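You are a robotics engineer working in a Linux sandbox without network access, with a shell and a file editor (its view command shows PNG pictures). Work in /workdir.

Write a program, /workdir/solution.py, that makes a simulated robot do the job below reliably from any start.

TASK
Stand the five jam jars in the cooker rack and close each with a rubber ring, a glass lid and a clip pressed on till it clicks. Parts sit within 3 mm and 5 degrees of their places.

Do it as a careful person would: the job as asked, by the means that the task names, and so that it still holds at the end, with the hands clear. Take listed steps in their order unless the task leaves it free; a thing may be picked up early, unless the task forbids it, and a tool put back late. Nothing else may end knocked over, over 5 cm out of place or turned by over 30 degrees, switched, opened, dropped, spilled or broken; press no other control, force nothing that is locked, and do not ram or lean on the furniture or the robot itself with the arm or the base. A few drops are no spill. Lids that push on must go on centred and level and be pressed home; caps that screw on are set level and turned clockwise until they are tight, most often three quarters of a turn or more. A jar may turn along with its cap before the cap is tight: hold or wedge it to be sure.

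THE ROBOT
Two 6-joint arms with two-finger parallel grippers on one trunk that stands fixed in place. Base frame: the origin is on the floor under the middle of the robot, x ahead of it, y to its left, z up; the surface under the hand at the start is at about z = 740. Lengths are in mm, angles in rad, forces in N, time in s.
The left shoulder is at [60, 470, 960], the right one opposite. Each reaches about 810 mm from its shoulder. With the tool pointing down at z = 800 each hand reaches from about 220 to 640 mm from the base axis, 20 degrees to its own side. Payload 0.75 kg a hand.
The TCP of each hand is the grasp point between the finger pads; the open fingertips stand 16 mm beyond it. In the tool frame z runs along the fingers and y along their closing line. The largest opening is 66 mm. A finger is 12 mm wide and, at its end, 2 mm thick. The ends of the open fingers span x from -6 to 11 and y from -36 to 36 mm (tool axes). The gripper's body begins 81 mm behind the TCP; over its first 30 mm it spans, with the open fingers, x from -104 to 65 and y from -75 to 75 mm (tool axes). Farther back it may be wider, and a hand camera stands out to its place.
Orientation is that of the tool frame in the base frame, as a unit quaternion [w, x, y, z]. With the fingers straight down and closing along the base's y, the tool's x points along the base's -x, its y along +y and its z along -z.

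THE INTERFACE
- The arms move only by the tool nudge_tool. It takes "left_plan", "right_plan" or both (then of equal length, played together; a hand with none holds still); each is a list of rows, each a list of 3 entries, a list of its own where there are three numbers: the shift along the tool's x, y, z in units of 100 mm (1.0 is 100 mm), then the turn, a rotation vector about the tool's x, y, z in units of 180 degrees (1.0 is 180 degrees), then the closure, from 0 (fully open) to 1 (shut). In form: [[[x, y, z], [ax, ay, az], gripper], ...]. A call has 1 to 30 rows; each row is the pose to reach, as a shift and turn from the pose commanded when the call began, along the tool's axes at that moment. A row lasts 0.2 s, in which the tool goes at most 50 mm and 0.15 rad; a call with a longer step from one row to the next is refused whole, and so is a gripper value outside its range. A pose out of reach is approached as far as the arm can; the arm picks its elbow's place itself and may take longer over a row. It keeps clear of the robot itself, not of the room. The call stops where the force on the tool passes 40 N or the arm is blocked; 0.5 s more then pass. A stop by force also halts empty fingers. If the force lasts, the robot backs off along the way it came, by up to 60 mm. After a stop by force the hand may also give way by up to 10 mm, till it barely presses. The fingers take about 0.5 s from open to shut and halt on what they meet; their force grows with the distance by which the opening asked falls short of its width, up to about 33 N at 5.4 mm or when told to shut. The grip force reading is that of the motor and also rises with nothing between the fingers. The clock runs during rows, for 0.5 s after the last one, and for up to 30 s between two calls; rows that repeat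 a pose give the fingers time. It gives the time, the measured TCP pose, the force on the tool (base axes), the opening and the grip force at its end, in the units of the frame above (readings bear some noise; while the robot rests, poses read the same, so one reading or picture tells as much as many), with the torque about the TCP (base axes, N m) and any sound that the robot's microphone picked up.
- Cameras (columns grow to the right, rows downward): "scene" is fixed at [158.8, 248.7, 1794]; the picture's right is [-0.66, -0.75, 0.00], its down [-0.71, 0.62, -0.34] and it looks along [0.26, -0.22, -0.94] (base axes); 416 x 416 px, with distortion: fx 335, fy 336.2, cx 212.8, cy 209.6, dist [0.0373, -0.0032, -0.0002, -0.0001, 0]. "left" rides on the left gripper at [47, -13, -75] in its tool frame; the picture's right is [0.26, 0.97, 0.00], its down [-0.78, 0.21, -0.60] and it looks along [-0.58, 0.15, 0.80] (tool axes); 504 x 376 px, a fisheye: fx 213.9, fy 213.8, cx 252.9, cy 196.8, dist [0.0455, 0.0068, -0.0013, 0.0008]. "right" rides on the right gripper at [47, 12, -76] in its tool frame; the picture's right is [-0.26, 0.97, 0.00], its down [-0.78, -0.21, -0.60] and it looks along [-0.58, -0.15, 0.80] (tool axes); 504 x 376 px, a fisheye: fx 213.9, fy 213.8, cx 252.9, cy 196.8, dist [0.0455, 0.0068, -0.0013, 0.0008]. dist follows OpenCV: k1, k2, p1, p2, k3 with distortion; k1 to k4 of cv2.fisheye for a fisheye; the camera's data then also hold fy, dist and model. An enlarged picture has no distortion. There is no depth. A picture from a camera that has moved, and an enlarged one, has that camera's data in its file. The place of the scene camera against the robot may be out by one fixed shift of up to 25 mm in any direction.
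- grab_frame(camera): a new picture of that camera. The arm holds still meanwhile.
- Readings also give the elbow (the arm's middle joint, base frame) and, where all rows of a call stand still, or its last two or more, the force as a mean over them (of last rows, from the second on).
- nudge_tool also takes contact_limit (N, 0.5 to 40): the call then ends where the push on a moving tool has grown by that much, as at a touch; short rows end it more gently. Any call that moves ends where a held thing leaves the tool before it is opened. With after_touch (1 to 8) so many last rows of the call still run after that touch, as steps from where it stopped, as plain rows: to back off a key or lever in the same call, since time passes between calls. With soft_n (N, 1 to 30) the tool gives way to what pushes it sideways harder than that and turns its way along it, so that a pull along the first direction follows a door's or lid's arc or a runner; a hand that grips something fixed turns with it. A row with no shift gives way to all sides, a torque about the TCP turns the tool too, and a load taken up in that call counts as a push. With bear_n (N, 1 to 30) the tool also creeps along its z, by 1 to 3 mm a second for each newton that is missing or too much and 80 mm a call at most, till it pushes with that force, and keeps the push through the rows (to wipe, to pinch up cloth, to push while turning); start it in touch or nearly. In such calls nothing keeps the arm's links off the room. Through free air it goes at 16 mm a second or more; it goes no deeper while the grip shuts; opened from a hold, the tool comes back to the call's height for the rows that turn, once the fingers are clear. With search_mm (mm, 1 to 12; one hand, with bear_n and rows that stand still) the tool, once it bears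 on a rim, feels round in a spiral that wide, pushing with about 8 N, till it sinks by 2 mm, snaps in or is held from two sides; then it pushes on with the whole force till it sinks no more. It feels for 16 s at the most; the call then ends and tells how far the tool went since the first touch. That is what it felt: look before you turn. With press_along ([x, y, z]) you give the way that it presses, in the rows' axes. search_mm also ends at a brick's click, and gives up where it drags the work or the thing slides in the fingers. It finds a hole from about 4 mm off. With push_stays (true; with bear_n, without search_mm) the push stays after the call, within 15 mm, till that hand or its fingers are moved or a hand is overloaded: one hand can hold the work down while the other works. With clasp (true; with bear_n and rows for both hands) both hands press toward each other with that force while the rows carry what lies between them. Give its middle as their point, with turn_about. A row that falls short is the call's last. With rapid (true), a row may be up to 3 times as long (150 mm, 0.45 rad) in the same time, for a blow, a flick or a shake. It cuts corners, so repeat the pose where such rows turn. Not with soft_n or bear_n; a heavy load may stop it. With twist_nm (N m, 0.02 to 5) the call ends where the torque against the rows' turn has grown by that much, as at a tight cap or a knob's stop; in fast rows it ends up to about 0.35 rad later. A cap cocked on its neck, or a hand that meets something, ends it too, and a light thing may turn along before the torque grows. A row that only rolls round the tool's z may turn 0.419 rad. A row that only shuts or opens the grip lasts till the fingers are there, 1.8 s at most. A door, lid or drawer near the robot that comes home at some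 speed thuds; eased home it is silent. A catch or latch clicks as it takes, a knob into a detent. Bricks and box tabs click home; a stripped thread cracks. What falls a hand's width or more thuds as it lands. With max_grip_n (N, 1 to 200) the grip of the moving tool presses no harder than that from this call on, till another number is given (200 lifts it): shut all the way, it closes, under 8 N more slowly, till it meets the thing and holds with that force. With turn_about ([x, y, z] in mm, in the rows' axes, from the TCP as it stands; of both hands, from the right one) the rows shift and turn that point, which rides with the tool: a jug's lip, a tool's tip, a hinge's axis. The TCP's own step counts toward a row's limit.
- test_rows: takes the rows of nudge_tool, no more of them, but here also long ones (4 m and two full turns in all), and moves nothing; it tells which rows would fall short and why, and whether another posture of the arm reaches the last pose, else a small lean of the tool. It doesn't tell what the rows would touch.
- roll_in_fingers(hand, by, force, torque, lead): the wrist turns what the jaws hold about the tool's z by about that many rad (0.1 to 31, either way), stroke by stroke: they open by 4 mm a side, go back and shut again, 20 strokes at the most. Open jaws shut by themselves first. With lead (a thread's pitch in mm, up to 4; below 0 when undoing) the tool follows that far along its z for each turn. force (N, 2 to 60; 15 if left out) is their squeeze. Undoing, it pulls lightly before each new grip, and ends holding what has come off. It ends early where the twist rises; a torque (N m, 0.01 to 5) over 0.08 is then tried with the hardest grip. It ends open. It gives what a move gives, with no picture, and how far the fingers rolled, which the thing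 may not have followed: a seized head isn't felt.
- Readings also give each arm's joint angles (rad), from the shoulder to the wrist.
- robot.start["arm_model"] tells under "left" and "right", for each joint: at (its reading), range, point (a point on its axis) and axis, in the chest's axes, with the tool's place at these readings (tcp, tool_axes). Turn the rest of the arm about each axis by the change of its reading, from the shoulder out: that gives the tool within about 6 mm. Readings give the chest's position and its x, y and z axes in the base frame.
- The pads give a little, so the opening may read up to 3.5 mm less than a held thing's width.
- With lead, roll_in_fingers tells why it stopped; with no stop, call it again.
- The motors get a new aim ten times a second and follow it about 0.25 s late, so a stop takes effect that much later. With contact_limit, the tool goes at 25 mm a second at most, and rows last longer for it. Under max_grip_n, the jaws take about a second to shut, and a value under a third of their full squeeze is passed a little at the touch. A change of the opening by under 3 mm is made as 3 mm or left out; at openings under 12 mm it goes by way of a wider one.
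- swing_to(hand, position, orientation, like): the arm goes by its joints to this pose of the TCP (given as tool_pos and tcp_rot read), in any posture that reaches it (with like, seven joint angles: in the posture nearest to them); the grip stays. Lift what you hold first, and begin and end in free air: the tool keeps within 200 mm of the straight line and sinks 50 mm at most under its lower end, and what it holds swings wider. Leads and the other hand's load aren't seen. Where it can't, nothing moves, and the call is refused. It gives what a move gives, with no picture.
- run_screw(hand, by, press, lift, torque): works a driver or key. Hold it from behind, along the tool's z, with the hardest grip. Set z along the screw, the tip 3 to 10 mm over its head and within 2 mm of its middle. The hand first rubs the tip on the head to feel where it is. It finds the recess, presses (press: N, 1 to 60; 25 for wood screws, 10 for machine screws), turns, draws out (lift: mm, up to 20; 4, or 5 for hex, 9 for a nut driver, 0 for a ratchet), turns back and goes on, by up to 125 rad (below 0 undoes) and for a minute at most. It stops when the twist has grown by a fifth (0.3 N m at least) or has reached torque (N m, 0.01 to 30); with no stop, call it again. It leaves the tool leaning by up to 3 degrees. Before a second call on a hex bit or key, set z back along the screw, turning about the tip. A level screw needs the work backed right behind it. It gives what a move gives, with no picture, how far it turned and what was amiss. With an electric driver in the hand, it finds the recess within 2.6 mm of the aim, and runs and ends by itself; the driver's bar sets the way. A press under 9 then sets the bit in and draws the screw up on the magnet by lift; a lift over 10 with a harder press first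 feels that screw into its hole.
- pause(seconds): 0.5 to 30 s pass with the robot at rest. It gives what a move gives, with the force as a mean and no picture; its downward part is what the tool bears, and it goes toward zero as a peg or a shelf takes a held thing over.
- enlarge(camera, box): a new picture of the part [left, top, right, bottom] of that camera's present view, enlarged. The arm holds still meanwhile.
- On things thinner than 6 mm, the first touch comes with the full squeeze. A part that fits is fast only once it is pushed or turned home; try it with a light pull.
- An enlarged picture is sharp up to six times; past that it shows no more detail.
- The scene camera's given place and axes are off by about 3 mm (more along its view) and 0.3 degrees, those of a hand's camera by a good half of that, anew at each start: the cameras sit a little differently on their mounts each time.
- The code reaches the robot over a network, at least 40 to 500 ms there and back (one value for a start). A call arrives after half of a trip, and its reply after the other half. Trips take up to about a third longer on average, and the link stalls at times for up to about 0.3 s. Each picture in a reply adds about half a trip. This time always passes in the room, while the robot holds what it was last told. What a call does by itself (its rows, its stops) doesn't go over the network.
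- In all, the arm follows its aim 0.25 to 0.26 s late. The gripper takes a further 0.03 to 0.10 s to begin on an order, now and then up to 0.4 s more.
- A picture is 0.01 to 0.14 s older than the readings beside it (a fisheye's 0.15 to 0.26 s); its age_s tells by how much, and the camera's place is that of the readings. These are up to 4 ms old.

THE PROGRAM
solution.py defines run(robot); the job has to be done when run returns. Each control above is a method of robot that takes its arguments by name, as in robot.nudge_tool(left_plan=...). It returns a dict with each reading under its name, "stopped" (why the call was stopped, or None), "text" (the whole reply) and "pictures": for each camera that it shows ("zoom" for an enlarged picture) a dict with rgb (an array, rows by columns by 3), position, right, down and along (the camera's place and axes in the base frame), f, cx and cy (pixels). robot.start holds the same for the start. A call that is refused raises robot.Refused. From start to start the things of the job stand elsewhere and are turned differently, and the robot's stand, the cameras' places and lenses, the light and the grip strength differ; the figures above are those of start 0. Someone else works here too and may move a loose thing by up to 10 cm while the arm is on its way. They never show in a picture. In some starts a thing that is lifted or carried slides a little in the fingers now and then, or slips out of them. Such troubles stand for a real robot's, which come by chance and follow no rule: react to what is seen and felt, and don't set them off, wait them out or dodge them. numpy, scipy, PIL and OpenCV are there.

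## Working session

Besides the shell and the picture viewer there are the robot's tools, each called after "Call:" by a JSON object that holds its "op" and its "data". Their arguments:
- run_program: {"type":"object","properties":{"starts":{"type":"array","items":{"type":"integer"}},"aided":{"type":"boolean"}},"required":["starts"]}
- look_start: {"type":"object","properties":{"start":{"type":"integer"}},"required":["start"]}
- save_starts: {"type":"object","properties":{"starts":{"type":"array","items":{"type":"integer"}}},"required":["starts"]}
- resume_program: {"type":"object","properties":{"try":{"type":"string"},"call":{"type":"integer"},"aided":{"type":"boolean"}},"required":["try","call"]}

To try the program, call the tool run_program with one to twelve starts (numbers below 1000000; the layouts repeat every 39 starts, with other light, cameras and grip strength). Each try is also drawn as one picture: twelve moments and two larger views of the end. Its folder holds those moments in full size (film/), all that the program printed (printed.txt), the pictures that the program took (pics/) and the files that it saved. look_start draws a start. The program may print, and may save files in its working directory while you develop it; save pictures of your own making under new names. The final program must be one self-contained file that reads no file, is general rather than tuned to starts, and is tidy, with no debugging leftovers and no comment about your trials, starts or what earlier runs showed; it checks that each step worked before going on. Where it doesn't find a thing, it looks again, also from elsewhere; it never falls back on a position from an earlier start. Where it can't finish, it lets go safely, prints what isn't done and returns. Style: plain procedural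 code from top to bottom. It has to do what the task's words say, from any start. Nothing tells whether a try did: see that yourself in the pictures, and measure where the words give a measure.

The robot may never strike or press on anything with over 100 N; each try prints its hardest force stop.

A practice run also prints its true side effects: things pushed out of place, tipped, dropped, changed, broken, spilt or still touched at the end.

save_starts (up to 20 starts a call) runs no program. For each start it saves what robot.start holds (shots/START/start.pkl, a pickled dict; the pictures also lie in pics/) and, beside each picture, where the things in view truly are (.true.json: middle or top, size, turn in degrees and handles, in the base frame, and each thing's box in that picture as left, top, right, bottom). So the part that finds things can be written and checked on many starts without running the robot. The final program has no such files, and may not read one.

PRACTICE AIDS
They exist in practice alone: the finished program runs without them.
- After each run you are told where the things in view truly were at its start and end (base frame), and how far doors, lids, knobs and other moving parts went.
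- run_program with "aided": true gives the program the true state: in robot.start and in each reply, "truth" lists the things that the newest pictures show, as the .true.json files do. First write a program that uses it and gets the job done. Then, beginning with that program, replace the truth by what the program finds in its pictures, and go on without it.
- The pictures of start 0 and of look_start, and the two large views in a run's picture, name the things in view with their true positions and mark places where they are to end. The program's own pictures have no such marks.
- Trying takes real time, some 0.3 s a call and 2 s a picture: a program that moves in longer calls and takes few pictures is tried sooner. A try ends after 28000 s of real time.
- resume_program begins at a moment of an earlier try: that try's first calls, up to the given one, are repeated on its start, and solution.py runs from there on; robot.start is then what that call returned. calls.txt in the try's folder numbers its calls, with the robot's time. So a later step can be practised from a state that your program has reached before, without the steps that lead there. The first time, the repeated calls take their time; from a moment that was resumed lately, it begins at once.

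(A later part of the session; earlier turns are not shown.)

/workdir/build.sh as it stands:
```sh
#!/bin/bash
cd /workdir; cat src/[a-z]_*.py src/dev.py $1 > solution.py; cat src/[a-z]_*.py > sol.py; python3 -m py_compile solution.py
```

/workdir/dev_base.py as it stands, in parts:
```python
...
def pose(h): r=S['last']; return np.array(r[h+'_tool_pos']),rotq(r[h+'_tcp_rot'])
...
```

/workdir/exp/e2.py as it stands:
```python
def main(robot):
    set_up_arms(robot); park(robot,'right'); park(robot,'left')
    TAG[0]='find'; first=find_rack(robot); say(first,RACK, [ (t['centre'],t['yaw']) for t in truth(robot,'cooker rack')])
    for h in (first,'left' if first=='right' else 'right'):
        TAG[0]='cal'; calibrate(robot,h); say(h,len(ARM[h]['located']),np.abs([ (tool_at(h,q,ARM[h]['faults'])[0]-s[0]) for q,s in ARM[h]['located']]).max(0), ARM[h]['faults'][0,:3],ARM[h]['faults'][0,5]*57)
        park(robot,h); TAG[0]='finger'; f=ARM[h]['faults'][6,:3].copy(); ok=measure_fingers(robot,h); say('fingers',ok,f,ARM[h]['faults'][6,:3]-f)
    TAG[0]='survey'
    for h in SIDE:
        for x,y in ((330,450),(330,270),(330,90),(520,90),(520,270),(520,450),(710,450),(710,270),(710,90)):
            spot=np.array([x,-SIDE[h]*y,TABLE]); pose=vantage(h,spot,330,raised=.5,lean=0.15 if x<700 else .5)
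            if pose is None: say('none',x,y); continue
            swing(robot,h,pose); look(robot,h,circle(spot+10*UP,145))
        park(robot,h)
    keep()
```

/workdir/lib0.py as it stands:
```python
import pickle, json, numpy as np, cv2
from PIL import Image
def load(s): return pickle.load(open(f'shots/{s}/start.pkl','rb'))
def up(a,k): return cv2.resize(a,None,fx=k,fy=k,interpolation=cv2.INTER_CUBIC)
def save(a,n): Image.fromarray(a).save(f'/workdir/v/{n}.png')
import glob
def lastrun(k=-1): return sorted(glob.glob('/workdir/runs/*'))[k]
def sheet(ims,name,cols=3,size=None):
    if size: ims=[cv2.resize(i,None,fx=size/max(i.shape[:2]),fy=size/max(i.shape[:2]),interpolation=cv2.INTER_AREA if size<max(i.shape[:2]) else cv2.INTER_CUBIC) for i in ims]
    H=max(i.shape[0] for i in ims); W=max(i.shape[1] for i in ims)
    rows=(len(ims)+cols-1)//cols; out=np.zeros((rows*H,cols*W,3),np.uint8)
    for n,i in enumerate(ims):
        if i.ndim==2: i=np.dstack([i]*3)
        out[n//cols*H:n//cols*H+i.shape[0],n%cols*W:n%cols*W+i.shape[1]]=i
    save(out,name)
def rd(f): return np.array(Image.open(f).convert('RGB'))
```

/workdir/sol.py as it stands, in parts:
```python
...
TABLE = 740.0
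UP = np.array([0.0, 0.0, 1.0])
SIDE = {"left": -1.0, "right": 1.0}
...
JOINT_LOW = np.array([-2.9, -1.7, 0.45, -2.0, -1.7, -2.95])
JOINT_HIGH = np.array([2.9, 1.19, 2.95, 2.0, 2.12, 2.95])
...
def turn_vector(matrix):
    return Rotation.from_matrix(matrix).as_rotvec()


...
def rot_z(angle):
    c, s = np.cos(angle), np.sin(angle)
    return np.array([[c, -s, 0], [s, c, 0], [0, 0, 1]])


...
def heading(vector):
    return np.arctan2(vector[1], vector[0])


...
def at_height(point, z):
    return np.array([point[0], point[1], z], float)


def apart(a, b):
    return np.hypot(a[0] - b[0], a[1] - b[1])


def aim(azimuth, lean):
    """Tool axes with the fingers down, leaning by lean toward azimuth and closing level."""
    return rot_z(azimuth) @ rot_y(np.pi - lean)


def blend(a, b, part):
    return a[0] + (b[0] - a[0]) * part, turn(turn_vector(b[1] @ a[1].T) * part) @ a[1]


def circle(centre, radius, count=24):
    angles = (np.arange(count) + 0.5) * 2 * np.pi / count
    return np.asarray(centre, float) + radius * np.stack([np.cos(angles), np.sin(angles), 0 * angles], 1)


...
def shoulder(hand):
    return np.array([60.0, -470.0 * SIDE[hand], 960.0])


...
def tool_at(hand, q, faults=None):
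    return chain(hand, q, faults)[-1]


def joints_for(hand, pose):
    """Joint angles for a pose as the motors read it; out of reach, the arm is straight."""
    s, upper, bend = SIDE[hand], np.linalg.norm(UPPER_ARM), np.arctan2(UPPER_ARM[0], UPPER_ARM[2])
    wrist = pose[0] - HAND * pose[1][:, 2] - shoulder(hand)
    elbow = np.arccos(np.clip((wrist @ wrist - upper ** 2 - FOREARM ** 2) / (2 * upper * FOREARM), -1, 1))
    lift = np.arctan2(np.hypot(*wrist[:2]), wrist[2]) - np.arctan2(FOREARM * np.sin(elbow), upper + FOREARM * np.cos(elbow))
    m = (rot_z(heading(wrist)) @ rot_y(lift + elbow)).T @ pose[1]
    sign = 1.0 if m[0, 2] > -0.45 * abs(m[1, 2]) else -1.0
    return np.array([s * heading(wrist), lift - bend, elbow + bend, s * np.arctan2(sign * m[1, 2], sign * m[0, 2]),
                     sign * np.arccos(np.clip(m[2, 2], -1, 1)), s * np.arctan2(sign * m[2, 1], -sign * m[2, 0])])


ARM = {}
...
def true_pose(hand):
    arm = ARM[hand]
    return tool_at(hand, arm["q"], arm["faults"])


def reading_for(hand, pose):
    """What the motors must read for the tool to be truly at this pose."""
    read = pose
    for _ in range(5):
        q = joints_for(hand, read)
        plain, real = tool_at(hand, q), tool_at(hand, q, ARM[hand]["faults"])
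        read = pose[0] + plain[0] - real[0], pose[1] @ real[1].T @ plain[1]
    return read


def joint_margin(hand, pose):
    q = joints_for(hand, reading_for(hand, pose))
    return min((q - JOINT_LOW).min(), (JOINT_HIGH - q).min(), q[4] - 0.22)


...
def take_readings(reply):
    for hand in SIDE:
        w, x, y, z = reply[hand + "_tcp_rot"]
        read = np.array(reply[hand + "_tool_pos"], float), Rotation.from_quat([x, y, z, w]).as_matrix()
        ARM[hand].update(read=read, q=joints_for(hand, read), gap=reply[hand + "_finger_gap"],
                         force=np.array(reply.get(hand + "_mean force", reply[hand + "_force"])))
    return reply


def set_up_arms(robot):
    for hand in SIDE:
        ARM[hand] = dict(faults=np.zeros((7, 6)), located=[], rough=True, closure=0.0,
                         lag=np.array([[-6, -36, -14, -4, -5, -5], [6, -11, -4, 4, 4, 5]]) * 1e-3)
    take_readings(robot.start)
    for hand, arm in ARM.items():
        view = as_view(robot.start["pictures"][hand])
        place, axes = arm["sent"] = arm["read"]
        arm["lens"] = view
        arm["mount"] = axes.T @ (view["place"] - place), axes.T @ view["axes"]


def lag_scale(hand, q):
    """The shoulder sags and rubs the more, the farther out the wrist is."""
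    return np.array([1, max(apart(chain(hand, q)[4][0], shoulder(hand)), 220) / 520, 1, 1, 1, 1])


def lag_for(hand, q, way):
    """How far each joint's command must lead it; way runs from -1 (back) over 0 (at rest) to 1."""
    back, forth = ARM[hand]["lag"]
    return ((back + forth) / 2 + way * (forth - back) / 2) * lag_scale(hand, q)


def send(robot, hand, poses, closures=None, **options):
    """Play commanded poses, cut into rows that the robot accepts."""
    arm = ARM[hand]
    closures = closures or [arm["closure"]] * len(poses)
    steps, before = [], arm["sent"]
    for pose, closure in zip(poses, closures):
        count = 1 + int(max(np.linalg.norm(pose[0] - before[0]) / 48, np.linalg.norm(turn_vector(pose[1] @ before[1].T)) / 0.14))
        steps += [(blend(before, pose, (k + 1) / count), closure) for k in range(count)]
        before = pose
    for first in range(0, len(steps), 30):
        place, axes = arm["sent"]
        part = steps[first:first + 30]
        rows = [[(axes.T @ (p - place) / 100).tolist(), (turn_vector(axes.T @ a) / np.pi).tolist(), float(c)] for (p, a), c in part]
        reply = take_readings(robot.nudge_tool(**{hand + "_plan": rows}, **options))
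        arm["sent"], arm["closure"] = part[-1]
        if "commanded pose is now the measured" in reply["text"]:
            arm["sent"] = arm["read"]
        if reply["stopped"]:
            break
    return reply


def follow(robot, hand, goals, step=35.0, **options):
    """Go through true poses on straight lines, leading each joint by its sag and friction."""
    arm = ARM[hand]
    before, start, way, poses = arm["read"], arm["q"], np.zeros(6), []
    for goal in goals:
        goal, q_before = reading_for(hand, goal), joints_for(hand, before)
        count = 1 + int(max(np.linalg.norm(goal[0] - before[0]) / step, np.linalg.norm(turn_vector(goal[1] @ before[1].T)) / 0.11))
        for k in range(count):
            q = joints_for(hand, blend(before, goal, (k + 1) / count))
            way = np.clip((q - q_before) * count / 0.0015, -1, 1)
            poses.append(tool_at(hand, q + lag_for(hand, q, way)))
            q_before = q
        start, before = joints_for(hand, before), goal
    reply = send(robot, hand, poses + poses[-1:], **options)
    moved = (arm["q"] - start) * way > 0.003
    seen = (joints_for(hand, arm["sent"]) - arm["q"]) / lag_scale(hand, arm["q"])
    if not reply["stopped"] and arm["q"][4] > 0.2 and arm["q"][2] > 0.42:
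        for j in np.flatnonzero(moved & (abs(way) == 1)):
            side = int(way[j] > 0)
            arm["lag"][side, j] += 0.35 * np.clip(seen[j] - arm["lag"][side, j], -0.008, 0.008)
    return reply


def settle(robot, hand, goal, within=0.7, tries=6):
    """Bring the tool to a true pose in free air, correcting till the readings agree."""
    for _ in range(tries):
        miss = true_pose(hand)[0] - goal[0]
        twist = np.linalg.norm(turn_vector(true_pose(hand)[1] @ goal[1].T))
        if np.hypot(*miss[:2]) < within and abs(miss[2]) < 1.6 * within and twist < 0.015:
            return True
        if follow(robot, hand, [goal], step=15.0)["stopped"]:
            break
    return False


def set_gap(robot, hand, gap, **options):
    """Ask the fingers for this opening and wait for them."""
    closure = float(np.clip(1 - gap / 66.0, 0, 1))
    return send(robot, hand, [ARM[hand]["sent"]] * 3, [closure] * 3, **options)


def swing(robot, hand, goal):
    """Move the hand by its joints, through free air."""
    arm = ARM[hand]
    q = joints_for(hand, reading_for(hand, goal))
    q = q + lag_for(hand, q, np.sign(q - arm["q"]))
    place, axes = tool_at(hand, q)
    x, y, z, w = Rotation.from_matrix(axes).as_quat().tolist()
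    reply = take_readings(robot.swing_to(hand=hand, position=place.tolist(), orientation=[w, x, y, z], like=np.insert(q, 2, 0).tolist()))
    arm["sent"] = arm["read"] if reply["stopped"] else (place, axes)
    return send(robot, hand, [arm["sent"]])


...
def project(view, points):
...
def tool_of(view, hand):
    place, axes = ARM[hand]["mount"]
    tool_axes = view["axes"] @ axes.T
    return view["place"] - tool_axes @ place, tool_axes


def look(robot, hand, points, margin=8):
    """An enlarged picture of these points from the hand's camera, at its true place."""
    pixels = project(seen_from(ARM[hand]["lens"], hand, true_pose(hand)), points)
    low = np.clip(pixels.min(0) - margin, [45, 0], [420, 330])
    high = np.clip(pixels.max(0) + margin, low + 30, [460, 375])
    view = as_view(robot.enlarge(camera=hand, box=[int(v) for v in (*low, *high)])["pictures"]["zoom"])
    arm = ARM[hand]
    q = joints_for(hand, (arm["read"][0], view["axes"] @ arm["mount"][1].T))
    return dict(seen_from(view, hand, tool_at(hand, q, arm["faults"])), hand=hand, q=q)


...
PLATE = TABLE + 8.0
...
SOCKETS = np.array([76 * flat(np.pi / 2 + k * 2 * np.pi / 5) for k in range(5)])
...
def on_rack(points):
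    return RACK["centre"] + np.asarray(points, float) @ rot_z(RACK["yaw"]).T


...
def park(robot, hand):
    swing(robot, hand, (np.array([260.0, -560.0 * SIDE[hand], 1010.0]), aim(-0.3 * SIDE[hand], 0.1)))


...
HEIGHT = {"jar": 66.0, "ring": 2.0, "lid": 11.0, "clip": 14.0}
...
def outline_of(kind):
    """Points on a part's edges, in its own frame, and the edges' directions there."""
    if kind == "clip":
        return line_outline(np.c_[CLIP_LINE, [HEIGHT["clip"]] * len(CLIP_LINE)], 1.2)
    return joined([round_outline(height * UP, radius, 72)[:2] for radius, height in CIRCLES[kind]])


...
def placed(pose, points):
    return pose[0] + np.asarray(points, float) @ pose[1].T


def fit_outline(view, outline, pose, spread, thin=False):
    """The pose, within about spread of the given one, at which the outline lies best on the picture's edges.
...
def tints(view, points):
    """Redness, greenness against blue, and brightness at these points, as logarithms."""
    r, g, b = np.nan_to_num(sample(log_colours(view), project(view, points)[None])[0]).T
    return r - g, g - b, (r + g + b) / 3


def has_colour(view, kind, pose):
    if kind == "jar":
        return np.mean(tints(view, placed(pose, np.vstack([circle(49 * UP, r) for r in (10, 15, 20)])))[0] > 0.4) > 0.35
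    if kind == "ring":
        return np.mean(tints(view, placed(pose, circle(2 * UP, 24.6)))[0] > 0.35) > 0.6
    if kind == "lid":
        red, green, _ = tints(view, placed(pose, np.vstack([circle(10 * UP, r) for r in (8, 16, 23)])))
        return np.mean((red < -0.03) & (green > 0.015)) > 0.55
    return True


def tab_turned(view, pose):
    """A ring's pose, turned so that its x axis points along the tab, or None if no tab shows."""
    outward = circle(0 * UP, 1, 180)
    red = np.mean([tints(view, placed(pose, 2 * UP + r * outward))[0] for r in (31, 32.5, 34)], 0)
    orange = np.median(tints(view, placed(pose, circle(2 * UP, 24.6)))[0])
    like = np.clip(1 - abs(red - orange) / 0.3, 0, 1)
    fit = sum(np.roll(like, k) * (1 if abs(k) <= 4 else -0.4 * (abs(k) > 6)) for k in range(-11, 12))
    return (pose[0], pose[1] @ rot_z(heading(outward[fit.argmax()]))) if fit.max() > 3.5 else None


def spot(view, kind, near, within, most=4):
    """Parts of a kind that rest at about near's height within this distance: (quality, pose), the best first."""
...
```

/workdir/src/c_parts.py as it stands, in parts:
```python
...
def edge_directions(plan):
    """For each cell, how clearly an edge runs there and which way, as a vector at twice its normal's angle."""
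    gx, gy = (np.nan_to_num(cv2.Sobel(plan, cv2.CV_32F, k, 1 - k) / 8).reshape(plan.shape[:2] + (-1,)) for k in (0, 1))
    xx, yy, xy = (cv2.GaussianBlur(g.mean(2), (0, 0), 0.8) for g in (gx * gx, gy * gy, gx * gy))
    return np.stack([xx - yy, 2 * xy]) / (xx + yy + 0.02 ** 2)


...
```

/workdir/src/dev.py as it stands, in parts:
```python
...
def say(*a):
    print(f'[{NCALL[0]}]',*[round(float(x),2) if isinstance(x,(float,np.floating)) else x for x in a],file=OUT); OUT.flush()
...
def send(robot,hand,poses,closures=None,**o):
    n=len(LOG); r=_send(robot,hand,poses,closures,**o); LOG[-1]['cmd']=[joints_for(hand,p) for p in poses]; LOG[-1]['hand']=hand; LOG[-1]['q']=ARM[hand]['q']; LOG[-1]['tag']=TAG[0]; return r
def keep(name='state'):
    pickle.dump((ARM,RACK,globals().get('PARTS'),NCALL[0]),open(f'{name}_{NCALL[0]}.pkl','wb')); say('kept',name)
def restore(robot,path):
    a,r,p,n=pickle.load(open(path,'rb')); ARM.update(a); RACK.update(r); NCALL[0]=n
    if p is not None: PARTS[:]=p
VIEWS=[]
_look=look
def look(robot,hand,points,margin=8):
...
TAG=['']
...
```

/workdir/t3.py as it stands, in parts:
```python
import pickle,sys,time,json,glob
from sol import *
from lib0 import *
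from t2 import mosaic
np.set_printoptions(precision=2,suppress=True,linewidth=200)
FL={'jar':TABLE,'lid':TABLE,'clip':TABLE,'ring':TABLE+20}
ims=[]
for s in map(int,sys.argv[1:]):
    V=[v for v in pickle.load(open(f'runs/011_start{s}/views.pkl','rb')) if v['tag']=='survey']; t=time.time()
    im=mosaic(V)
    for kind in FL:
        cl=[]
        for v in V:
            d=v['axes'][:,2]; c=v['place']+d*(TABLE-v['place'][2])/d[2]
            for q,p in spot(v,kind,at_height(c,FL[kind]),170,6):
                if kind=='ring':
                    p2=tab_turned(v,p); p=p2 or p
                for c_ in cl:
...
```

View /workdir/v/a.png

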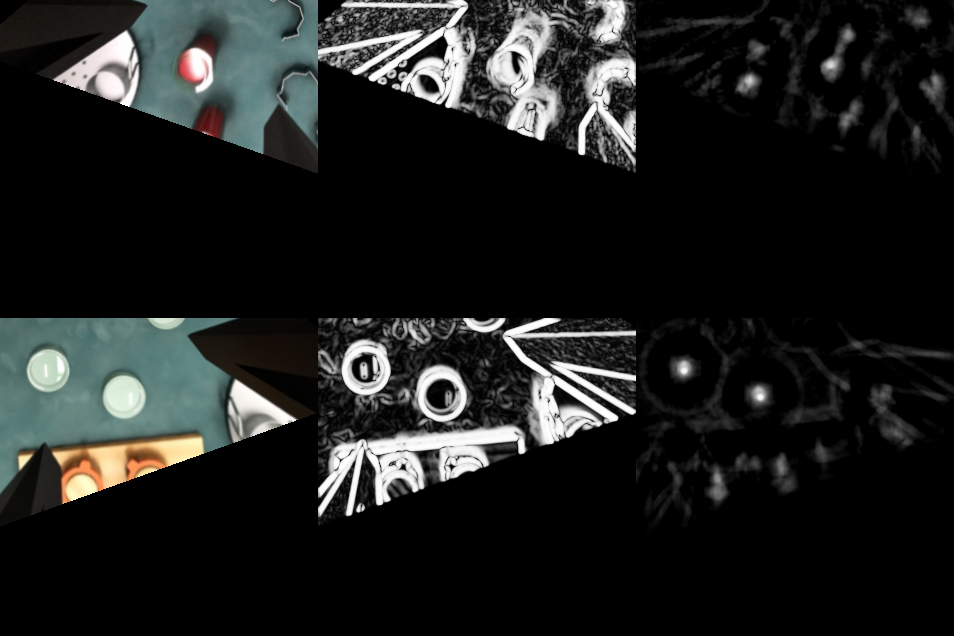

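```bash
cd /workdir && sed -i 's/(xx + yy + 0.02 \*\* 2)/(xx + yy + 0.035 ** 2)/' src/c_parts.py && ./build.sh exp/e2.py && sed -i "s/d=v\['axes'\]\[:,2\];/d=v['axes']@[(252-v['cx'])\/v['f'],(252-v['cy'])\/v['f'],1];/" t3.py && (OMP_NUM_THREADS=1 timeout 550 python3 t3.py 6 0 3 1 > /tmp/a.txt &  OMP_NUM_THREADS=1 timeout 550 python3 t3.py 16 17 19 9 > /tmp/b.txt; wait); cat /tmp/a.txt /tmp/b.txt | cut -c1-330
```

```text
6 jar 438,484 86,99 s0.3 | 297,227 83,96 s0.6 | 417,231 76,51,94 s1.3 | 529,241 62,86 s0.5 | 718,346 85,83 s0.6 | 595,-320 85,62 s10.5 | 590,-221 77 s0.0 | 686,362 64 s0.0
6 lid 397,-330 90,94,68 s1.4 | 298,-347 91,84 s0.3 | 317,-176 90,87 s0.3 | 299,-9 88,87 s1.0 | 432,-231 88,78,80 s1.3
6 clip 271,428 100,63 s0.3 | 367,363 100,100 s0.5 | 279,107 100 s0.0 | 468,365 100,100 s0.3 | 564,416 100,100,62 s0.4
6 ring 532,-201 97,97 s0.8 y-137,-135 | 614,-236 97,96,62 s1.0 y153,151,153 | 623,-322 97,81,97 s1.1 y-169,-169,-169 | 301,235 97 s0.0 y0 | 606,-150 97,67,97 s1.0 y-151,-157,-155 | 541,-287 97,88 s1.4 y171,173 | 417,224 94 s0.0 y0 | 454,487 87 s0.0 y-163 | 740,351 83 s0.0 y-149 | 746,335 80 s0.0 y-65
31.086345911026
0 jar 440,418 84,97 s1.7 | 427,225 54,91 s1.3 | 652,355 72,86 s1.1 | 465,-269 86 s0.0 | 560,-230 86 s0.0 | 618,178 84,80,81,79 s2.1 | 744,396 84,81 s1.4 | 559,-327 81 s0.0 | 556,-401 80 s0.0 | 557,-378 79 s0.0 | 613,353 67 s0.0 | 453,-347 64 s0.0
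0 lid 323,-411 97,81 s0.1 | 365,-325 89,91 s0.5 | 411,-210 82,89,77 s0.9 | 672,-347 84,84 s0.9 | 315,-236 83,76 s0.4 | 409,239 81 s0.0 | 267,-17 66 s0.0 | 526,429 59,62 s1.1 | 322,175 61,57 s2.4 | 406,327 52,61,58 s7.7 | 334,324 59,59 s0.9 | 635,375 55 s0.0
0 clip 349,324 100,100 s0.3 | 338,170 99,100 s0.6 | 428,324 99,100,95 s1.4 | 539,422 99,100 s0.5 | 259,-26 98,97 s0.7
0 ring 583,-220 97,97,97 s1.1 y-161,-163,-161 | 501,-347 97,97 s0.6 y163,165 | 578,-392 97,97,83 s1.1 y-175,-177,-133 | 503,-261 97 s0.0 y-143 | 581,-306 97,97,97 s1.4 y145,145,143 | 635,185 91 s0.0 y-149 | 426,219 90 s0.0 y0 | 774,391 88,85 s12.7 y0,175 | 666,346 86 s0.0 y153
31.31885027885437
3 jar 302,273 95 s0.0 | 496,364 92,89 s0.3 | 604,324 90,88 s0.8 | 764,419 90 s0.0 | 634,430 86,82 s0.8 | 592,-319 85 s0.0 | 526,-208 80 s0.0 | 596,-221 78 s0.0 | 744,410 74 s0.0 | 724,423 63 s0.0 | 713,406 55 s0.0
3 lid 419,-197 94,96,59,78 s2.0 | 353,-334 92,95 s1.4 | 338,-148 80,92 s0.9 | 438,-100 90,84 s1.0 | 337,15 87,87 s1.3 | 754,530 67 s0.0 | 392,518 66,60 s1.7 | 302,412 64,61 s4.2 | 347,150 64,55 s5.6 | 587,337 62,52 s3.0 | 396,352 57,61,53 s2.3
3 clip 323,421 100,100 s0.0 | 409,516 100,100 s0.4 | 411,342 82,100,92,73 s1.5 | 340,145 83,100 s0.6 | 757,521 100 s0.0
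3 ring 622,-149 98,86,97 s1.1 y-155,-161,-161 | 543,-192 97,97 s1.2 y-143,-141 | 542,-278 97 s0.0 y165 | 621,-321 97,74,97 s0.9 y-177,-175,-175 | 620,-235 97,97,65 s1.7 y147,147,145
32.62840723991394
1 jar 325,128 60,94 s1.2 | 474,302 94 s0.0 | 557,199 92 s0.0 | 549,423 88,88,53 s1.1 | 559,-249 88 s0.0 | 465,-296 87 s0.0 | 374,251 86 s0.0 | 565,-422 83 s0.0 | 563,-324 79 s0.0 | 447,305 67 s0.0 | 493,-313 55 s0.0
1 lid 386,-419 97,90,56 s1.7 | 298,-429 96,79 s0.8 | 417,-299 94,92 s1.2 | 368,-222 90,89,53 s1.8 | 264,-193 85,86 s0.4 | 354,266 70 s0.0 | 309,139 67 s0.0 | 538,98 66 s0.0 | 300,29 65,63 s8.6 | 326,-78 61 s0.0 | 384,353 59,59 s2.3 | 469,192 59,59 s3.8 | 542,214 59 s0.0 | 263,-463 54 s0.0
1 clip 371,346 99,100 s0.9 | 291,25 100,75 s1.3 | 474,204 100,100 s0.2 | 544,108 100 s0.0 | 320,-70 100 s0.0 | 327,124 53 s0.0
1 ring 589,-415 97,97,97 s1.4 y-173,-173,-171 | 582,-244 91,97,97 s0.8 y-159,-157,-155 | 505,-291 97,73 s0.2 y-139,-135 | 509,-376 97,97 s0.8 y167,169 | 585,-330 97,96,97 s1.1 y149,149,149
32.15184950828552
16 jar 477,460 96 s0.0 | 498,244 56,88 s0.8 | 581,377 86,74,70,62 s1.4 | 571,-239 84 s0.0 | 579,-408 82,57 s10.0 | 581,-385 81 s0.0 | 576,-310 80 s0.0 | 704,303 72,75 s1.3 | 605,241 73,70 s0.8 | 576,-334 73 s0.0 | 459,458 68 s0.0 | 461,253 68 s0.0
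16 lid 299,-423 90,79 s1.2 | 326,-318 82,88 s1.2 | 426,-281 84,80 s0.5 | 311,-201 83,77 s0.7 | 261,-100 76 s0.0 | 371,351 64,62 s0.7 | 295,7 61,64 s3.6 | 404,173 60,60,59 s2.7 | 307,80 59 s0.0 | 321,210 56 s0.0 | 277,-46 55 s0.0
16 clip 384,358 100,100,59 s0.7 | 308,215 100,100 s0.4 | 313,93 100 s0.0 | 421,169 100,94,100 s0.8 | 308,-1 99,94 s0.2
16 ring 595,-230 98,97,97 s0.6 y-155,-141,-159 | 525,-362 97,97 s0.3 y167,169 | 519,-277 97,56 s0.4 y-141,-137 | 600,-315 97,72,97 s7.5 y149,43,147 | 598,-398 71,97,97,67 s7.4 y-175,-141,-171,159 | 505,239 93 s0.0 y0 | 592,371 86 s0.0 y165 | 617,231 80 s0.0 y139 | 724,288 62,78 s13.0 y121,0
31.375362634658813
17 jar 464,456 93,99 s0.6 | 280,297 99 s0.0 | 408,166 96,86,74,60 s1.5 | 383,333 89 s0.0 | 444,-417 87 s0.0 | 596,267 85,83 s1.4 | 540,-453 84 s0.0 | 568,300 71 s0.0 | 432,456 70 s0.0 | 535,-304 66 s0.0
17 lid 322,-455 94 s0.0 | 368,-368 93,90 s0.8 | 271,-245 90,52 s1.3 | 267,-341 85,88 s1.2 | 256,-137 85,85 s0.2 | 582,281 74 s0.0 | 380,232 62,64 s3.4 | 254,-35 64,60 s3.1 | 307,115 60,52 s11.7 | 272,195 58,52 s2.4 | 215,57 52 s0.0
17 clip 258,195 100,100 s0.4 | 381,246 100,99,61 s0.9 | 296,118 98,100 s0.7 | 269,-39 100,100 s0.6 | 204,49 90 s0.0
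17 ring 557,-367 97,97 s0.5 y147,149 | 477,-326 97,97 s0.5 y-141,-137 | 480,-412 97,97 s0.5 y165,167 | 555,-281 97 s0.0 y-159 | 559,-452 97,68 s0.6 y-173,0 | 610,264 91 s0.0 y153
29.97734785079956
19 jar 590,155 94,89 s0.9 | 570,321 94,91 s0.9 | 296,147 88,94 s0.5 | 460,292 71,93 s10.7 | 294,229 85,92 s0.9 | 581,-213 87 s0.0 | 586,-363 81 s0.0 | 586,-384 81,59 s9.0 | 584,-309 70 s0.0
19 lid 355,-408 95,86 s0.9 | 361,-288 89,92 s1.3 | 439,-216 89,85,68,80 s2.1 | 722,-377 86,87 s1.1 | 329,-205 86,81 s0.4
19 clip 335,356 99,100 s0.6 | 460,461 95,100 s0.1 | 469,193 100,100 s0.5 | 598,420 99,100 s0.4 | 679,248 100,88 s0.9
19 ring 610,156 100 s0.0 y-159 | 299,238 99 s0.0 y0 | 607,-201 97,97,97,97 s1.0 y-157,-131,-159,-159 | 610,-286 97,97 s0.2 y145,147 | 532,-332 97,97 s0.4 y165,169 | 530,-246 87,97 s0.5 y-149,-141 | 613,-372 97,94,97,97 s1.0 y-165,-177,-173,-173
31.07851243019104
9 jar 262,478 96 s0.0 | 371,486 93 s0.0 | 569,388 92,86,63 s0.4 | 330,391 91,91 s0.5 | 414,331 90,85 s0.7 | 580,-78 87,65 s11.2 | 582,-253 86 s0.0 | 513,-142 81 s0.0 | 582,-152 79 s0.0 | 590,-183 56 s0.0
9 lid 345,-284 90,98 s0.1 | 434,-264 93,91 s2.1 | 293,84 90 s0.0 | 399,-82 90,85 s1.2 | 311,-68 90 s0.0 | 604,-304 51 s0.0
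9 clip 298,594 100 s0.0 | 287,238 100,100 s0.2 | 628,102 100,100 s0.4 | 504,551 100 s0.0
9 ring 606,-157 97,85,97 s1.7 y147,0,147 | 604,-71 97,97 s1.5 y-161,-159 | 528,-201 97,97 s0.5 y165,167 | 526,-116 97,97 s0.5 y-141,-139 | 608,-243 97,97 s1.1 y-173,-173
30.800621032714844
```

```bash
cd /workdir && cat > t5.py <<'E'
import pickle,sys,time,json,glob
from sol import *
from lib0 import *
np.set_printoptions(precision=2,suppress=True,linewidth=200)
FL={'jar':TABLE,'lid':TABLE,'ring':TABLE+20}; NM={'jar':'jam jar','lid':'glass lid','ring':'rubber ring'}
R={}
for s in (6,0,3,1,16,17,19,9):
    V=[v for v in pickle.load(open(f'runs/011_start{s}/views.pkl','rb')) if v['tag']=='survey']
    T={}
    for f in glob.glob(f'shots/{s}/pics/*.true.json'):
        for l in json.load(open(f)).values():
            if isinstance(l,list):
                for t in l: T[(t['name'],*t['centre'])]=t
    rk=[t for t in T.values() if t['name']=='cooker rack'][0]; RK=V[0]['rack']; dy=(RK['yaw']-np.radians(rk['yaw'])+np.pi/5)%(2*np.pi/5)-np.pi/5
    for kind in FL:
        P=[rot_z(dy)@(np.array(t['centre'])-rk['centre'])+RK['centre'] for t in T.values() if t['name']==NM[kind]]
        for v in V:
            d=v['axes']@[(252-v['cx'])/v['f'],(252-v['cy'])/v['f'],1]; c=v['place']+d*(TABLE-v['place'][2])/d[2]
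            for q,p in spot(v,kind,at_height(c,FL[kind]),170,6):
                ok=min(apart(p[0],x) for x in P)<8
                if kind=='jar': t=tints(v,placed(p,np.vstack([circle(49*UP,r) for r in (10,15,20)]))); f=[q,np.median(t[0]),np.median(t[1]),np.mean((t[0]>.4)&(t[1]<.15))]
                if kind=='ring': t=tints(v,placed(p,circle(2*UP,24.6))); f=[q,np.median(t[0]),np.median(t[1]),np.mean((t[0]>.35)&(t[1]>.15))]
                if kind=='lid': t=tints(v,placed(p,np.vstack([circle(10*UP,r) for r in (8,16,23)]))); o=tints(v,placed(p,circle(5*UP,37))); f=[q,np.median(t[0]),np.median(t[1]),np.percentile(t[2],25)-np.median(o[2])]
                R.setdefault((kind,ok),[]).append(f)
for k in sorted(R): print(k,len(R[k]),*[np.percentile(np.array(R[k])[:,j],[0,10,50,90,100]) for j in range(4)])
E
OMP_NUM_THREADS=1 timeout 550 python3 t5.py
```

```text
('jar', np.False_) 48 [0.55 0.61 0.79 0.86 0.88] [-0.24  0.12  0.28  0.58  0.72] [-0.    0.03  0.35  0.42  0.44] [0.   0.   0.   0.67 0.86]
('jar', np.True_) 78 [0.51 0.63 0.86 0.95 0.99] [0.16 0.35 0.92 1.3  1.47] [-0.19 -0.12 -0.02  0.01  0.05] [0.33 0.47 0.88 1.   1.  ]
('lid', np.False_) 57 [0.51 0.53 0.6  0.66 0.81] [-0.32 -0.3  -0.27 -0.23 -0.2 ] [0.02 0.02 0.03 0.06 0.06] [-0.94 -0.8  -0.32 -0.12  0.13]
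('lid', np.True_) 85 [0.52 0.77 0.87 0.94 0.98] [-0.23 -0.15 -0.12 -0.07 -0.04] [0.05 0.05 0.09 0.11 0.12] [-4.63  0.5   0.57  0.67  0.8 ]
('ring', np.False_) 19 [0.62 0.77 0.87 0.97 1.  ] [0.07 0.24 0.35 0.64 0.8 ] [-0.01  0.02  0.04  0.07  0.46] [0.   0.   0.   0.   0.67]
('ring', np.True_) 97 [0.56 0.83 0.97 0.97 0.98] [0.44 0.49 0.57 0.66 0.68] [0.38 0.42 0.46 0.49 0.5 ] [0.58 0.79 1.   1.   1.  ]
```

```bash
cd /workdir && python3 - <<'E'
s=open('src/c_parts.py').read()
a=s.index('def has_colour'); b=s.index('def tab_turned')
s=s[:a]+'''def has_colour(view, kind, pose):
    """Whether jam is red, rubber orange and a lid pale green where this part would be."""
    if kind == "jar":
        red, green, _ = tints(view, placed(pose, np.vstack([circle(49 * UP, r) for r in (10, 15, 20)])))
        return np.mean((red > 0.3) & (green < 0.15)) > 0.3
    if kind == "ring":
        red, green, _ = tints(view, placed(pose, circle(2 * UP, 24.6)))
        return np.mean((red > 0.35) & (green > 0.18)) > 0.6
    if kind == "lid":
        red, green, light = tints(view, placed(pose, np.vstack([circle(10 * UP, r) for r in (8, 16, 23)])))
        around = tints(view, placed(pose, circle(5 * UP, 37)))[2]
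        return np.mean((red < 0) & (green > 0.01)) > 0.5 and np.median(light) > np.percentile(around, 30) + 0.3
    return True


'''+s[b:]
open('src/c_parts.py','w').write(s)
s=open('src/a_core.py').read()
s=s.replace('''def joints_for(hand, pose):
    """Joint angles for a pose as the motors read it; out of reach, the arm is straight."""''','''def joints_for(hand, pose, like=None):
    """Joint angles for a pose as the motors read it, with the wrist turned as in like; out of reach, the arm is straight."""''')
s=s.replace('''    sign = 1.0 if m[0, 2] > -0.45 * abs(m[1, 2]) else -1.0
''','''    roll = 0.0 if like is None else s * like[3]
    sign = 1.0 if m[0, 2] * np.cos(roll) + m[1, 2] * np.sin(roll) > (-0.3 * abs(m[1, 2]) if like is None else 0) else -1.0
''')
s=s.replace('''    return min((q - JOINT_LOW).min(), (JOINT_HIGH - q).min(), q[4] - 0.22)''','''    return min((q - JOINT_LOW).min(), (JOINT_HIGH - q).min(), abs(q[4]) - 0.22)''')
s=s.replace('''def reading_for(hand, pose):''','''def reading_for(hand, pose, like=None):''').replace('''        q = joints_for(hand, read)
        plain,''','''        q = joints_for(hand, read, like)
        plain,''')
s=s.replace('''q=joints_for(hand, read), gap''','''q=joints_for(hand, read, np.delete(reply[hand + "_joint angles"], 2)), gap''')
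s=s.replace('''q = joints_for(hand, (arm["read"][0], view["axes"] @ arm["mount"][1].T))''','''q = joints_for(hand, (arm["read"][0], view["axes"] @ arm["mount"][1].T), arm["q"])''')
a=s.index('def lag_for'); b=s.index('def send')
s=s[:a]+'''def lag_for(hand, q, way):
    """How far each joint's command must lead it; way runs from -1 (back) over 0 (at rest) to 1."""
    sag, rub = ARM[hand]["lag"].T
    return (sag + way * rub) * lag_scale(hand, q)


def learn_lag(hand, start, way):
    """Filter each moved joint's sag and friction from where it came to rest."""
    arm = ARM[hand]
    seen = (joints_for(hand, arm["sent"], arm["q"]) - arm["q"]) / lag_scale(hand, arm["q"])
    for j in np.flatnonzero(((arm["q"] - start) * way > 0.002) & (abs(way) == 1)):
        slope, doubt = np.array([1, way[j]]), arm["doubt"][j]
        gain = doubt @ slope / (slope @ doubt @ slope + 0.0007 ** 2)
        arm["lag"][j] += gain * np.clip(seen[j] - slope @ arm["lag"][j], -0.015, 0.015)
        doubt -= np.outer(gain, slope @ doubt)


'''+s[b:]
s=s.replace('''                         lag=np.array([[-6, -36, -14, -4, -5, -5], [6, -11, -4, 4, 4, 5]]) * 1e-3)''','''                         lag=np.array([[0, -22, -9, 0, 0, 0], [5.5, 13, 5, 3, 2, 4]]).T * 1e-3,
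                         doubt=np.array([np.eye(2) * 0.003 ** 2] * 6))''')
a=s.index('def follow'); b=s.index('def settle')
s=s[:a]+'''def follow(robot, hand, goals, step=35.0, **options):
    """Go through true poses on straight lines, leading each joint by its sag and friction."""
    arm = ARM[hand]
    before, first, poses = arm["read"], arm["q"], []
    q = first
    for goal in goals:
        goal, start = reading_for(hand, goal, q), q
        count = 1 + int(max(np.linalg.norm(goal[0] - before[0]) / step, np.linalg.norm(turn_vector(goal[1] @ before[1].T)) / 0.11))
        for k in range(count):
            q, q_before = joints_for(hand, blend(before, goal, (k + 1) / count), q), q
            way = np.clip((q - q_before) * count / 0.0015, -1, 1)
            poses.append(tool_at(hand, q + lag_for(hand, q, way)))
        before = goal
    reply = send(robot, hand, poses + poses[-1:], **options)
    arm["doubt"] += np.diag([1, 0.05]) * (0.0004 + min(0.003, 0.015 * abs(q - first).max())) ** 2
    if not reply["stopped"] and abs(arm["q"][4]) > 0.2 and arm["q"][2] > 0.42 and not arm.get("touching"):
        learn_lag(hand, start, way)
    return reply


'''+s[b:]
s=s.replace('''    arm["sent"] = arm["read"] if reply["stopped"] else (place, axes)
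''','''    arm["sent"] = arm["read"] if reply["stopped"] else (place, axes)
    arm["doubt"] += np.diag([1, 0.05]) * 0.003 ** 2
''')
open('src/a_core.py','w').write(s)
s=open('src/dev.py').read()
s=s.replace("[joints_for(hand,p) for p in poses]","[joints_for(hand,p,ARM[hand]['q']) for p in poses]")
s=s.replace("    if p is not None: PARTS[:]=p","""    if p is not None: PARTS[:]=p
    for h in SIDE:
        if 'doubt' not in ARM[h]: ARM[h].update(lag=np.array([[0, -22, -9, 0, 0, 0], [5.5, 13, 5, 3, 2, 4]]).T * 1e-3,doubt=np.array([np.eye(2) * 0.003 ** 2] * 6))""")
open('src/dev.py','w').write(s)
E
cat > exp/common.py <<'E'
def tip_pose(point,axes,depth):
    lean=np.arcsin(-axes[2,0]); x=3.85+4.1*np.clip(lean/0.5,-1,1)
    p=point-axes@[x,0,16]; low=min((axes@[xx,0,16])[2] for xx in (-1.35,9))+p[2]
    return p+UP*(point[2]-depth-low),axes
def up(p,h): return p[0]+h*UP,p[1]
def goto(robot,h,pose,z=880):
    t=true_pose(h)
    if t[0][2]<z-5: follow(robot,h,[(at_height(t[0],z),t[1])])
    swing(robot,h,(at_height(pose[0],max(z,pose[0][2])),pose[1])); follow(robot,h,[pose]); n=NCALL[0]; e=true_pose(h)[0]-pose[0]; ok=settle(robot,h,pose); say('goto',e,ok,NCALL[0]-n,true_pose(h)[0]-pose[0])
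def relook(robot,h,kind,p,within=15):
    v=look(robot,h,np.vstack([circle(p,36+within),circle(p+UP*HEIGHT[kind],36+within)]),2); f=spot(v,kind,p,within,1); say('relook',kind,[(round(q,2),x[0]) for q,x in f]); return f[0][1],v
def down(robot,h,pose,step=8):
    follow(robot,h,[up(pose,4)],step=step); e=true_pose(h)[0]-pose[0]; follow(robot,h,[pose],step=step); say('down',e,true_pose(h)[0]-pose[0],'F',ARM[h]['force'])
def rel(a,b): return a[1].T@(b[0]-a[0]),a[1].T@b[1]
def comp(a,b): return a[0]+a[1]@b[0],a[1]@b[1]
def inv(a): return -a[1].T@a[0],a[1].T
def inhand(robot,h,kind,held,spread=(3,3,3,.1,.1,0)):
    p=comp(true_pose(h),held); v=look(robot,h,placed(p,outline_of(kind)[0]),22); v['part']=p
    p2,q=fit_outline(v,outline_of(kind),comp(tool_of(v,h),held),spread,kind=='clip'); v['fit']=p2; v['kind']=kind
    h2=rel(tool_of(v,h),p2); say('inhand',kind,round(q,2),h2[0]-held[0],np.degrees(turn_vector(h2[1]@held[1].T)),'gap',ARM[h]['gap']); return h2
def grip(robot,h,gap,**o):
    r=set_gap(robot,h,gap,**o); say('grip',gap,'->',r[h+'_finger_gap'],r[h+'_grasp_force']); return r
def move_round(robot,h,kind,p,target,lean,gz,gap,drop,sw=0,above=30):
    TAG[0]=kind
    ax=aim(heading(p-shoulder(h))+sw,lean); goto(robot,h,up(tip_pose(p+gz*UP,ax,0),45)); part,v=relook(robot,h,kind,p)
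    g=tip_pose(part[0]+gz*UP,ax,0); settle(robot,h,up(g,HEIGHT[kind]-gz+8)); down(robot,h,g); grip(robot,h,gap)
    held=rel(true_pose(h),part); follow(robot,h,[up(g,25)],step=10); held=inhand(robot,h,kind,held)
    ax2=aim(heading(target-shoulder(h))+sw,lean); g2=(target-ax2@held[0],ax2)
    goto(robot,h,up(g2,above),z=925 if kind=='jar' else 880); held=inhand(robot,h,kind,held); g2=(target-ax2@held[0],ax2); settle(robot,h,up(g2,above-8))
    down(robot,h,up(g2,drop)); inhand(robot,h,kind,held); grip(robot,h,66); follow(robot,h,[up(g2,45)],step=12)
    v=look(robot,h,np.vstack([circle(target,40),circle(target+UP*HEIGHT[kind],40)])); p2,q=fit_outline(v,outline_of(kind),(target,np.eye(3)),[3,3,3,.1,.1,0]); v['fit']=p2; v['kind']=kind
    say('placed',kind,round(q,2),p2[0]-target,np.degrees(p2[1][:2,2])); return p2
E
cat > exp/e3.py <<'E'
def main(robot):
    restore(robot,'/workdir/runs/011_start6/state_131.pkl')
    S=on_rack(SOCKETS); t=S[np.argmin(S[:,0]+0.3*S[:,1])]; say(S,t)
    jar=move_round(robot,'left','jar',np.array([417,231,740.]),t,.35,48,0,0.5)
    follow(robot,'left',[up(true_pose('left'),60)]); park(robot,'left'); keep()
    t=at_height(jar[0],PLATE+60)
    move_round(robot,'right','ring',np.array([532,-201,760.]),t,.35,-2,54,2.5,above=22); keep()
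    move_round(robot,'right','lid',np.array([432,-231,740.]),t+2*UP,.35,2,50,.5,above=22)
    follow(robot,'right',[up(true_pose('right'),60)]); park(robot,'right'); keep()
E
sed -i 's#src/dev.py $1#src/dev.py exp/common.py $1#' build.sh; ./build.sh exp/e3.py
cat > show.py <<'E'
import pickle,sys
from sol import *
from lib0 import *
run=lastrun() if len(sys.argv)<3 or sys.argv[2]=='-' else 'runs/'+sys.argv[2]
V=pickle.load(open(run+'/views.pkl','rb')); ims=[]
sel=eval('V['+sys.argv[1]+']') if len(sys.argv)>1 else V
for v in sel:
    im=v['rgb'].copy()
    if 'fit' in v:
        for p in project(v,placed(v['fit'],outline_of(v['kind'])[0][::3])): cv2.circle(im,tuple(np.int32(np.clip(p,-9,999).round())),1,(0,0,255),-1)
    cv2.putText(im,f"{v['call']} {v['tag']}",(5,22),0,.7,(255,255,0),2); ims.append(im)
sheet(ims,'a',int(sys.argv[3]) if len(sys.argv)>3 else 5,int(sys.argv[4]) if len(sys.argv)>4 else 380)
E
```

```text
(no output)
```

Call:
{"op": "resume_program", "data": {"try": "011_start6", "call": 131, "aided": true}}

```text
start 6: the program ran to its end; ended at 279 s after 115 calls; force stops 0; side effects: none; picture: runs/012_start6/film.png
truly, at the start (base frame, mm): cooker rack middle [467.0, 19.0, 761.0], turned -89.0 degrees; jam jar middle [480.0, 485.0, 773.0], turned -49.0 degrees; rubber ring middle [605.0, -162.0, 761.0], turned -68.0 degrees; glass lid middle [317.0, -168.0, 745.0], turned -137.0 degrees; jam jar middle [751.0, 328.0, 773.0], turned 145.0 degrees; rubber ring middle [609.0, -244.0, 761.0], turned -123.0 degrees; glass lid middle [430.0, -230.0, 745.0], turned -112.0 degrees; jam jar middle [555.0, 235.0, 773.0], turned 65.0 degrees; rubber ring middle [612.0, -333.0, 761.0], turned -83.0 degrees; glass lid middle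 [390.0, -327.0, 745.0], turned -131.0 degrees; jam jar middle [322.0, 236.0, 773.0], turned 9.0 degrees; rubber ring middle [528.0, -210.0, 761.0], turned -48.0 degrees; glass lid middle [310.0, -1.0, 745.0], turned 179.0 degrees; jam jar middle [444.0, 232.0, 773.0], turned 167.0 degrees; rubber ring middle [531.0, -292.0, 761.0], turned -103.0 degrees; glass lid middle [288.0, -338.0, 745.0], turned -141.0 degrees
truly, at the end (base frame, mm): cooker rack middle [467.0, 19.0, 761.0], turned -89.0 degrees; jam jar middle [480.0, 485.0, 773.0], turned -49.0 degrees; rubber ring middle [605.0, -162.0, 761.0], turned -68.0 degrees; glass lid middle [317.0, -168.0, 745.0], turned -137.0 degrees; jam jar middle [751.0, 328.0, 773.0], turned 145.0 degrees; rubber ring middle [609.0, -244.0, 761.0], turned -123.0 degrees; glass lid middle [408.0, -27.0, 816.0], turned -92.0 degrees; jam jar middle [555.0, 235.0, 773.0], turned 65.0 degrees; rubber ring middle [612.0, -333.0, 761.0], turned -83.0 degrees; glass lid middle [390.0, -327.0, 745.0], turned -131.0 degrees; jam jar middle [322.0, 236.0, 773.0], turned 9.0 degrees; rubber ring middle [406.0, -31.0, 809.0], turned -26.0 degrees; glass lid middle [310.0, -1.0, 745.0], turned 179.0 degrees; jam jar middle [407.0, -28.0, 781.0], turned 145.0 degrees; rubber ring middle [531.0, -292.0, 761.0], turned -103.0 degrees; glass lid middle [288.0, -338.0, 745.0], turned -141.0 degrees
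```

```bash
cd /workdir && R=$(ls -d runs/* | tail -1); echo $R; cut -c1-220 $R/out.txt; python3 show.py :
```

```text
runs/012_start6
[131] [[530.   25.5 748. ]
 [472.6  94.  748. ]
 [389.8  60.5 748. ]
 [396.  -28.6 748. ]
 [482.7 -50.2 748. ]] [396.  -28.6 748. ]
[139] goto [ 1.  -0.7  0.8] True 5 [-0.3  0.3 -0.8]
[140] relook jar [(0.77, array([418.5, 231.2, 740. ]))]
[147] down [-0.7 -0.2  4.9] [-0.8  0.2 -1.7] F [-1.5 -0.1  0.7]
[148] grip 0 -> 54.9 33.2
[150] inhand jar 0.81 [ 0.2  0.4 -0.4] [ 0.1  0.4 -0. ] gap 54.9
[160] goto [-2.8 -0.3 -6.5] False 6 [-1.4 -1.   0.7]
[161] inhand jar 0.85 [-0.2 -0.1  0.1] [ 0.1 -0.2 -0.1] gap 54.9
[169] down [ 0.1 -1.1  5. ] [-0.  -1.4  1.2] F [-0.1 -0.1  0.2]
[170] inhand jar 0.81 [0.2 0.3 0. ] [-0.2  0.2  0.1] gap 54.9
[171] grip 66 -> 65.8 0.1
[173] placed jar 0.79 [ 0.7 -1.3  0.5] [ 0.5 -0.6]
[176] kept state
[182] goto [-0.4  0.9  2.5] True 3 [0.1 0.  0.3]
[183] relook ring [(0.96, array([ 531.6, -201.5,  760. ]))]
[188] down [ 0.1 -0.1  3.8] [1.  0.4 0.9] F [-1.1 -1.7  1.4]
[189] grip 54 -> 54.0 0.7
[191] inhand ring 0.98 [-2.2  0.3  1. ] [-0.3 -0.5  0.1] gap 54.0
[198] goto [0.1 2.2 1.6] True 3 [-0.5 -0.3  0.3]
[199] inhand ring 0.98 [-0.1 -0.   0.2] [ 0.1 -0.2 -0. ] gap 54.0
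[203] down [0.4 1.3 4.7] [-0.1  1.1  2.3] F [0.5 0.1 1.9]
[204] inhand ring 0.98 [ 0.1 -0.   0.1] [ 0.2  1.6 -0.1] gap 54.0
[205] grip 66 -> 66.1 0.1
[207] placed ring 0.97 [-0.   0.  -0.4] [-0.  -0.4]
[207] kept state
[214] goto [3.1 2.3 2.5] True 3 [ 0.3 -0.5  0.6]
[215] relook lid [(0.81, array([ 431.8, -230.4,  740. ]))]
[221] down [1.  0.5 3.5] [0.4 0.9 1.3] F [-0.1  1.2  0.6]
[222] grip 50 -> 54.6 31.7
[224] inhand lid 0.73 [-0.   0.1  0.2] [ 0.  -0.2 -0. ] gap 54.6
[234] goto [-1.4  1.9 -2.1] False 6 [-0.3 -0.3  1.1]
[235] inhand lid 0.79 [ 0.  0. -0.] [ 0.   0.1 -0. ] gap 54.6
[239] down [-0.9 -0.2  5.3] [-0.5  0.3 -0.5] F [0.1 0.2 1.5]
[240] inhand lid 0.92 [-0.1 -0.1  0. ] [ 0.2 -0.2 -0.1] gap 54.6
[241] grip 66 -> 65.5 0.1
[243] placed lid 0.85 [0.6 0.5 0.4] [0.1 0.5]
[246] kept state
[246] real 115.65 cpu 2.15
```

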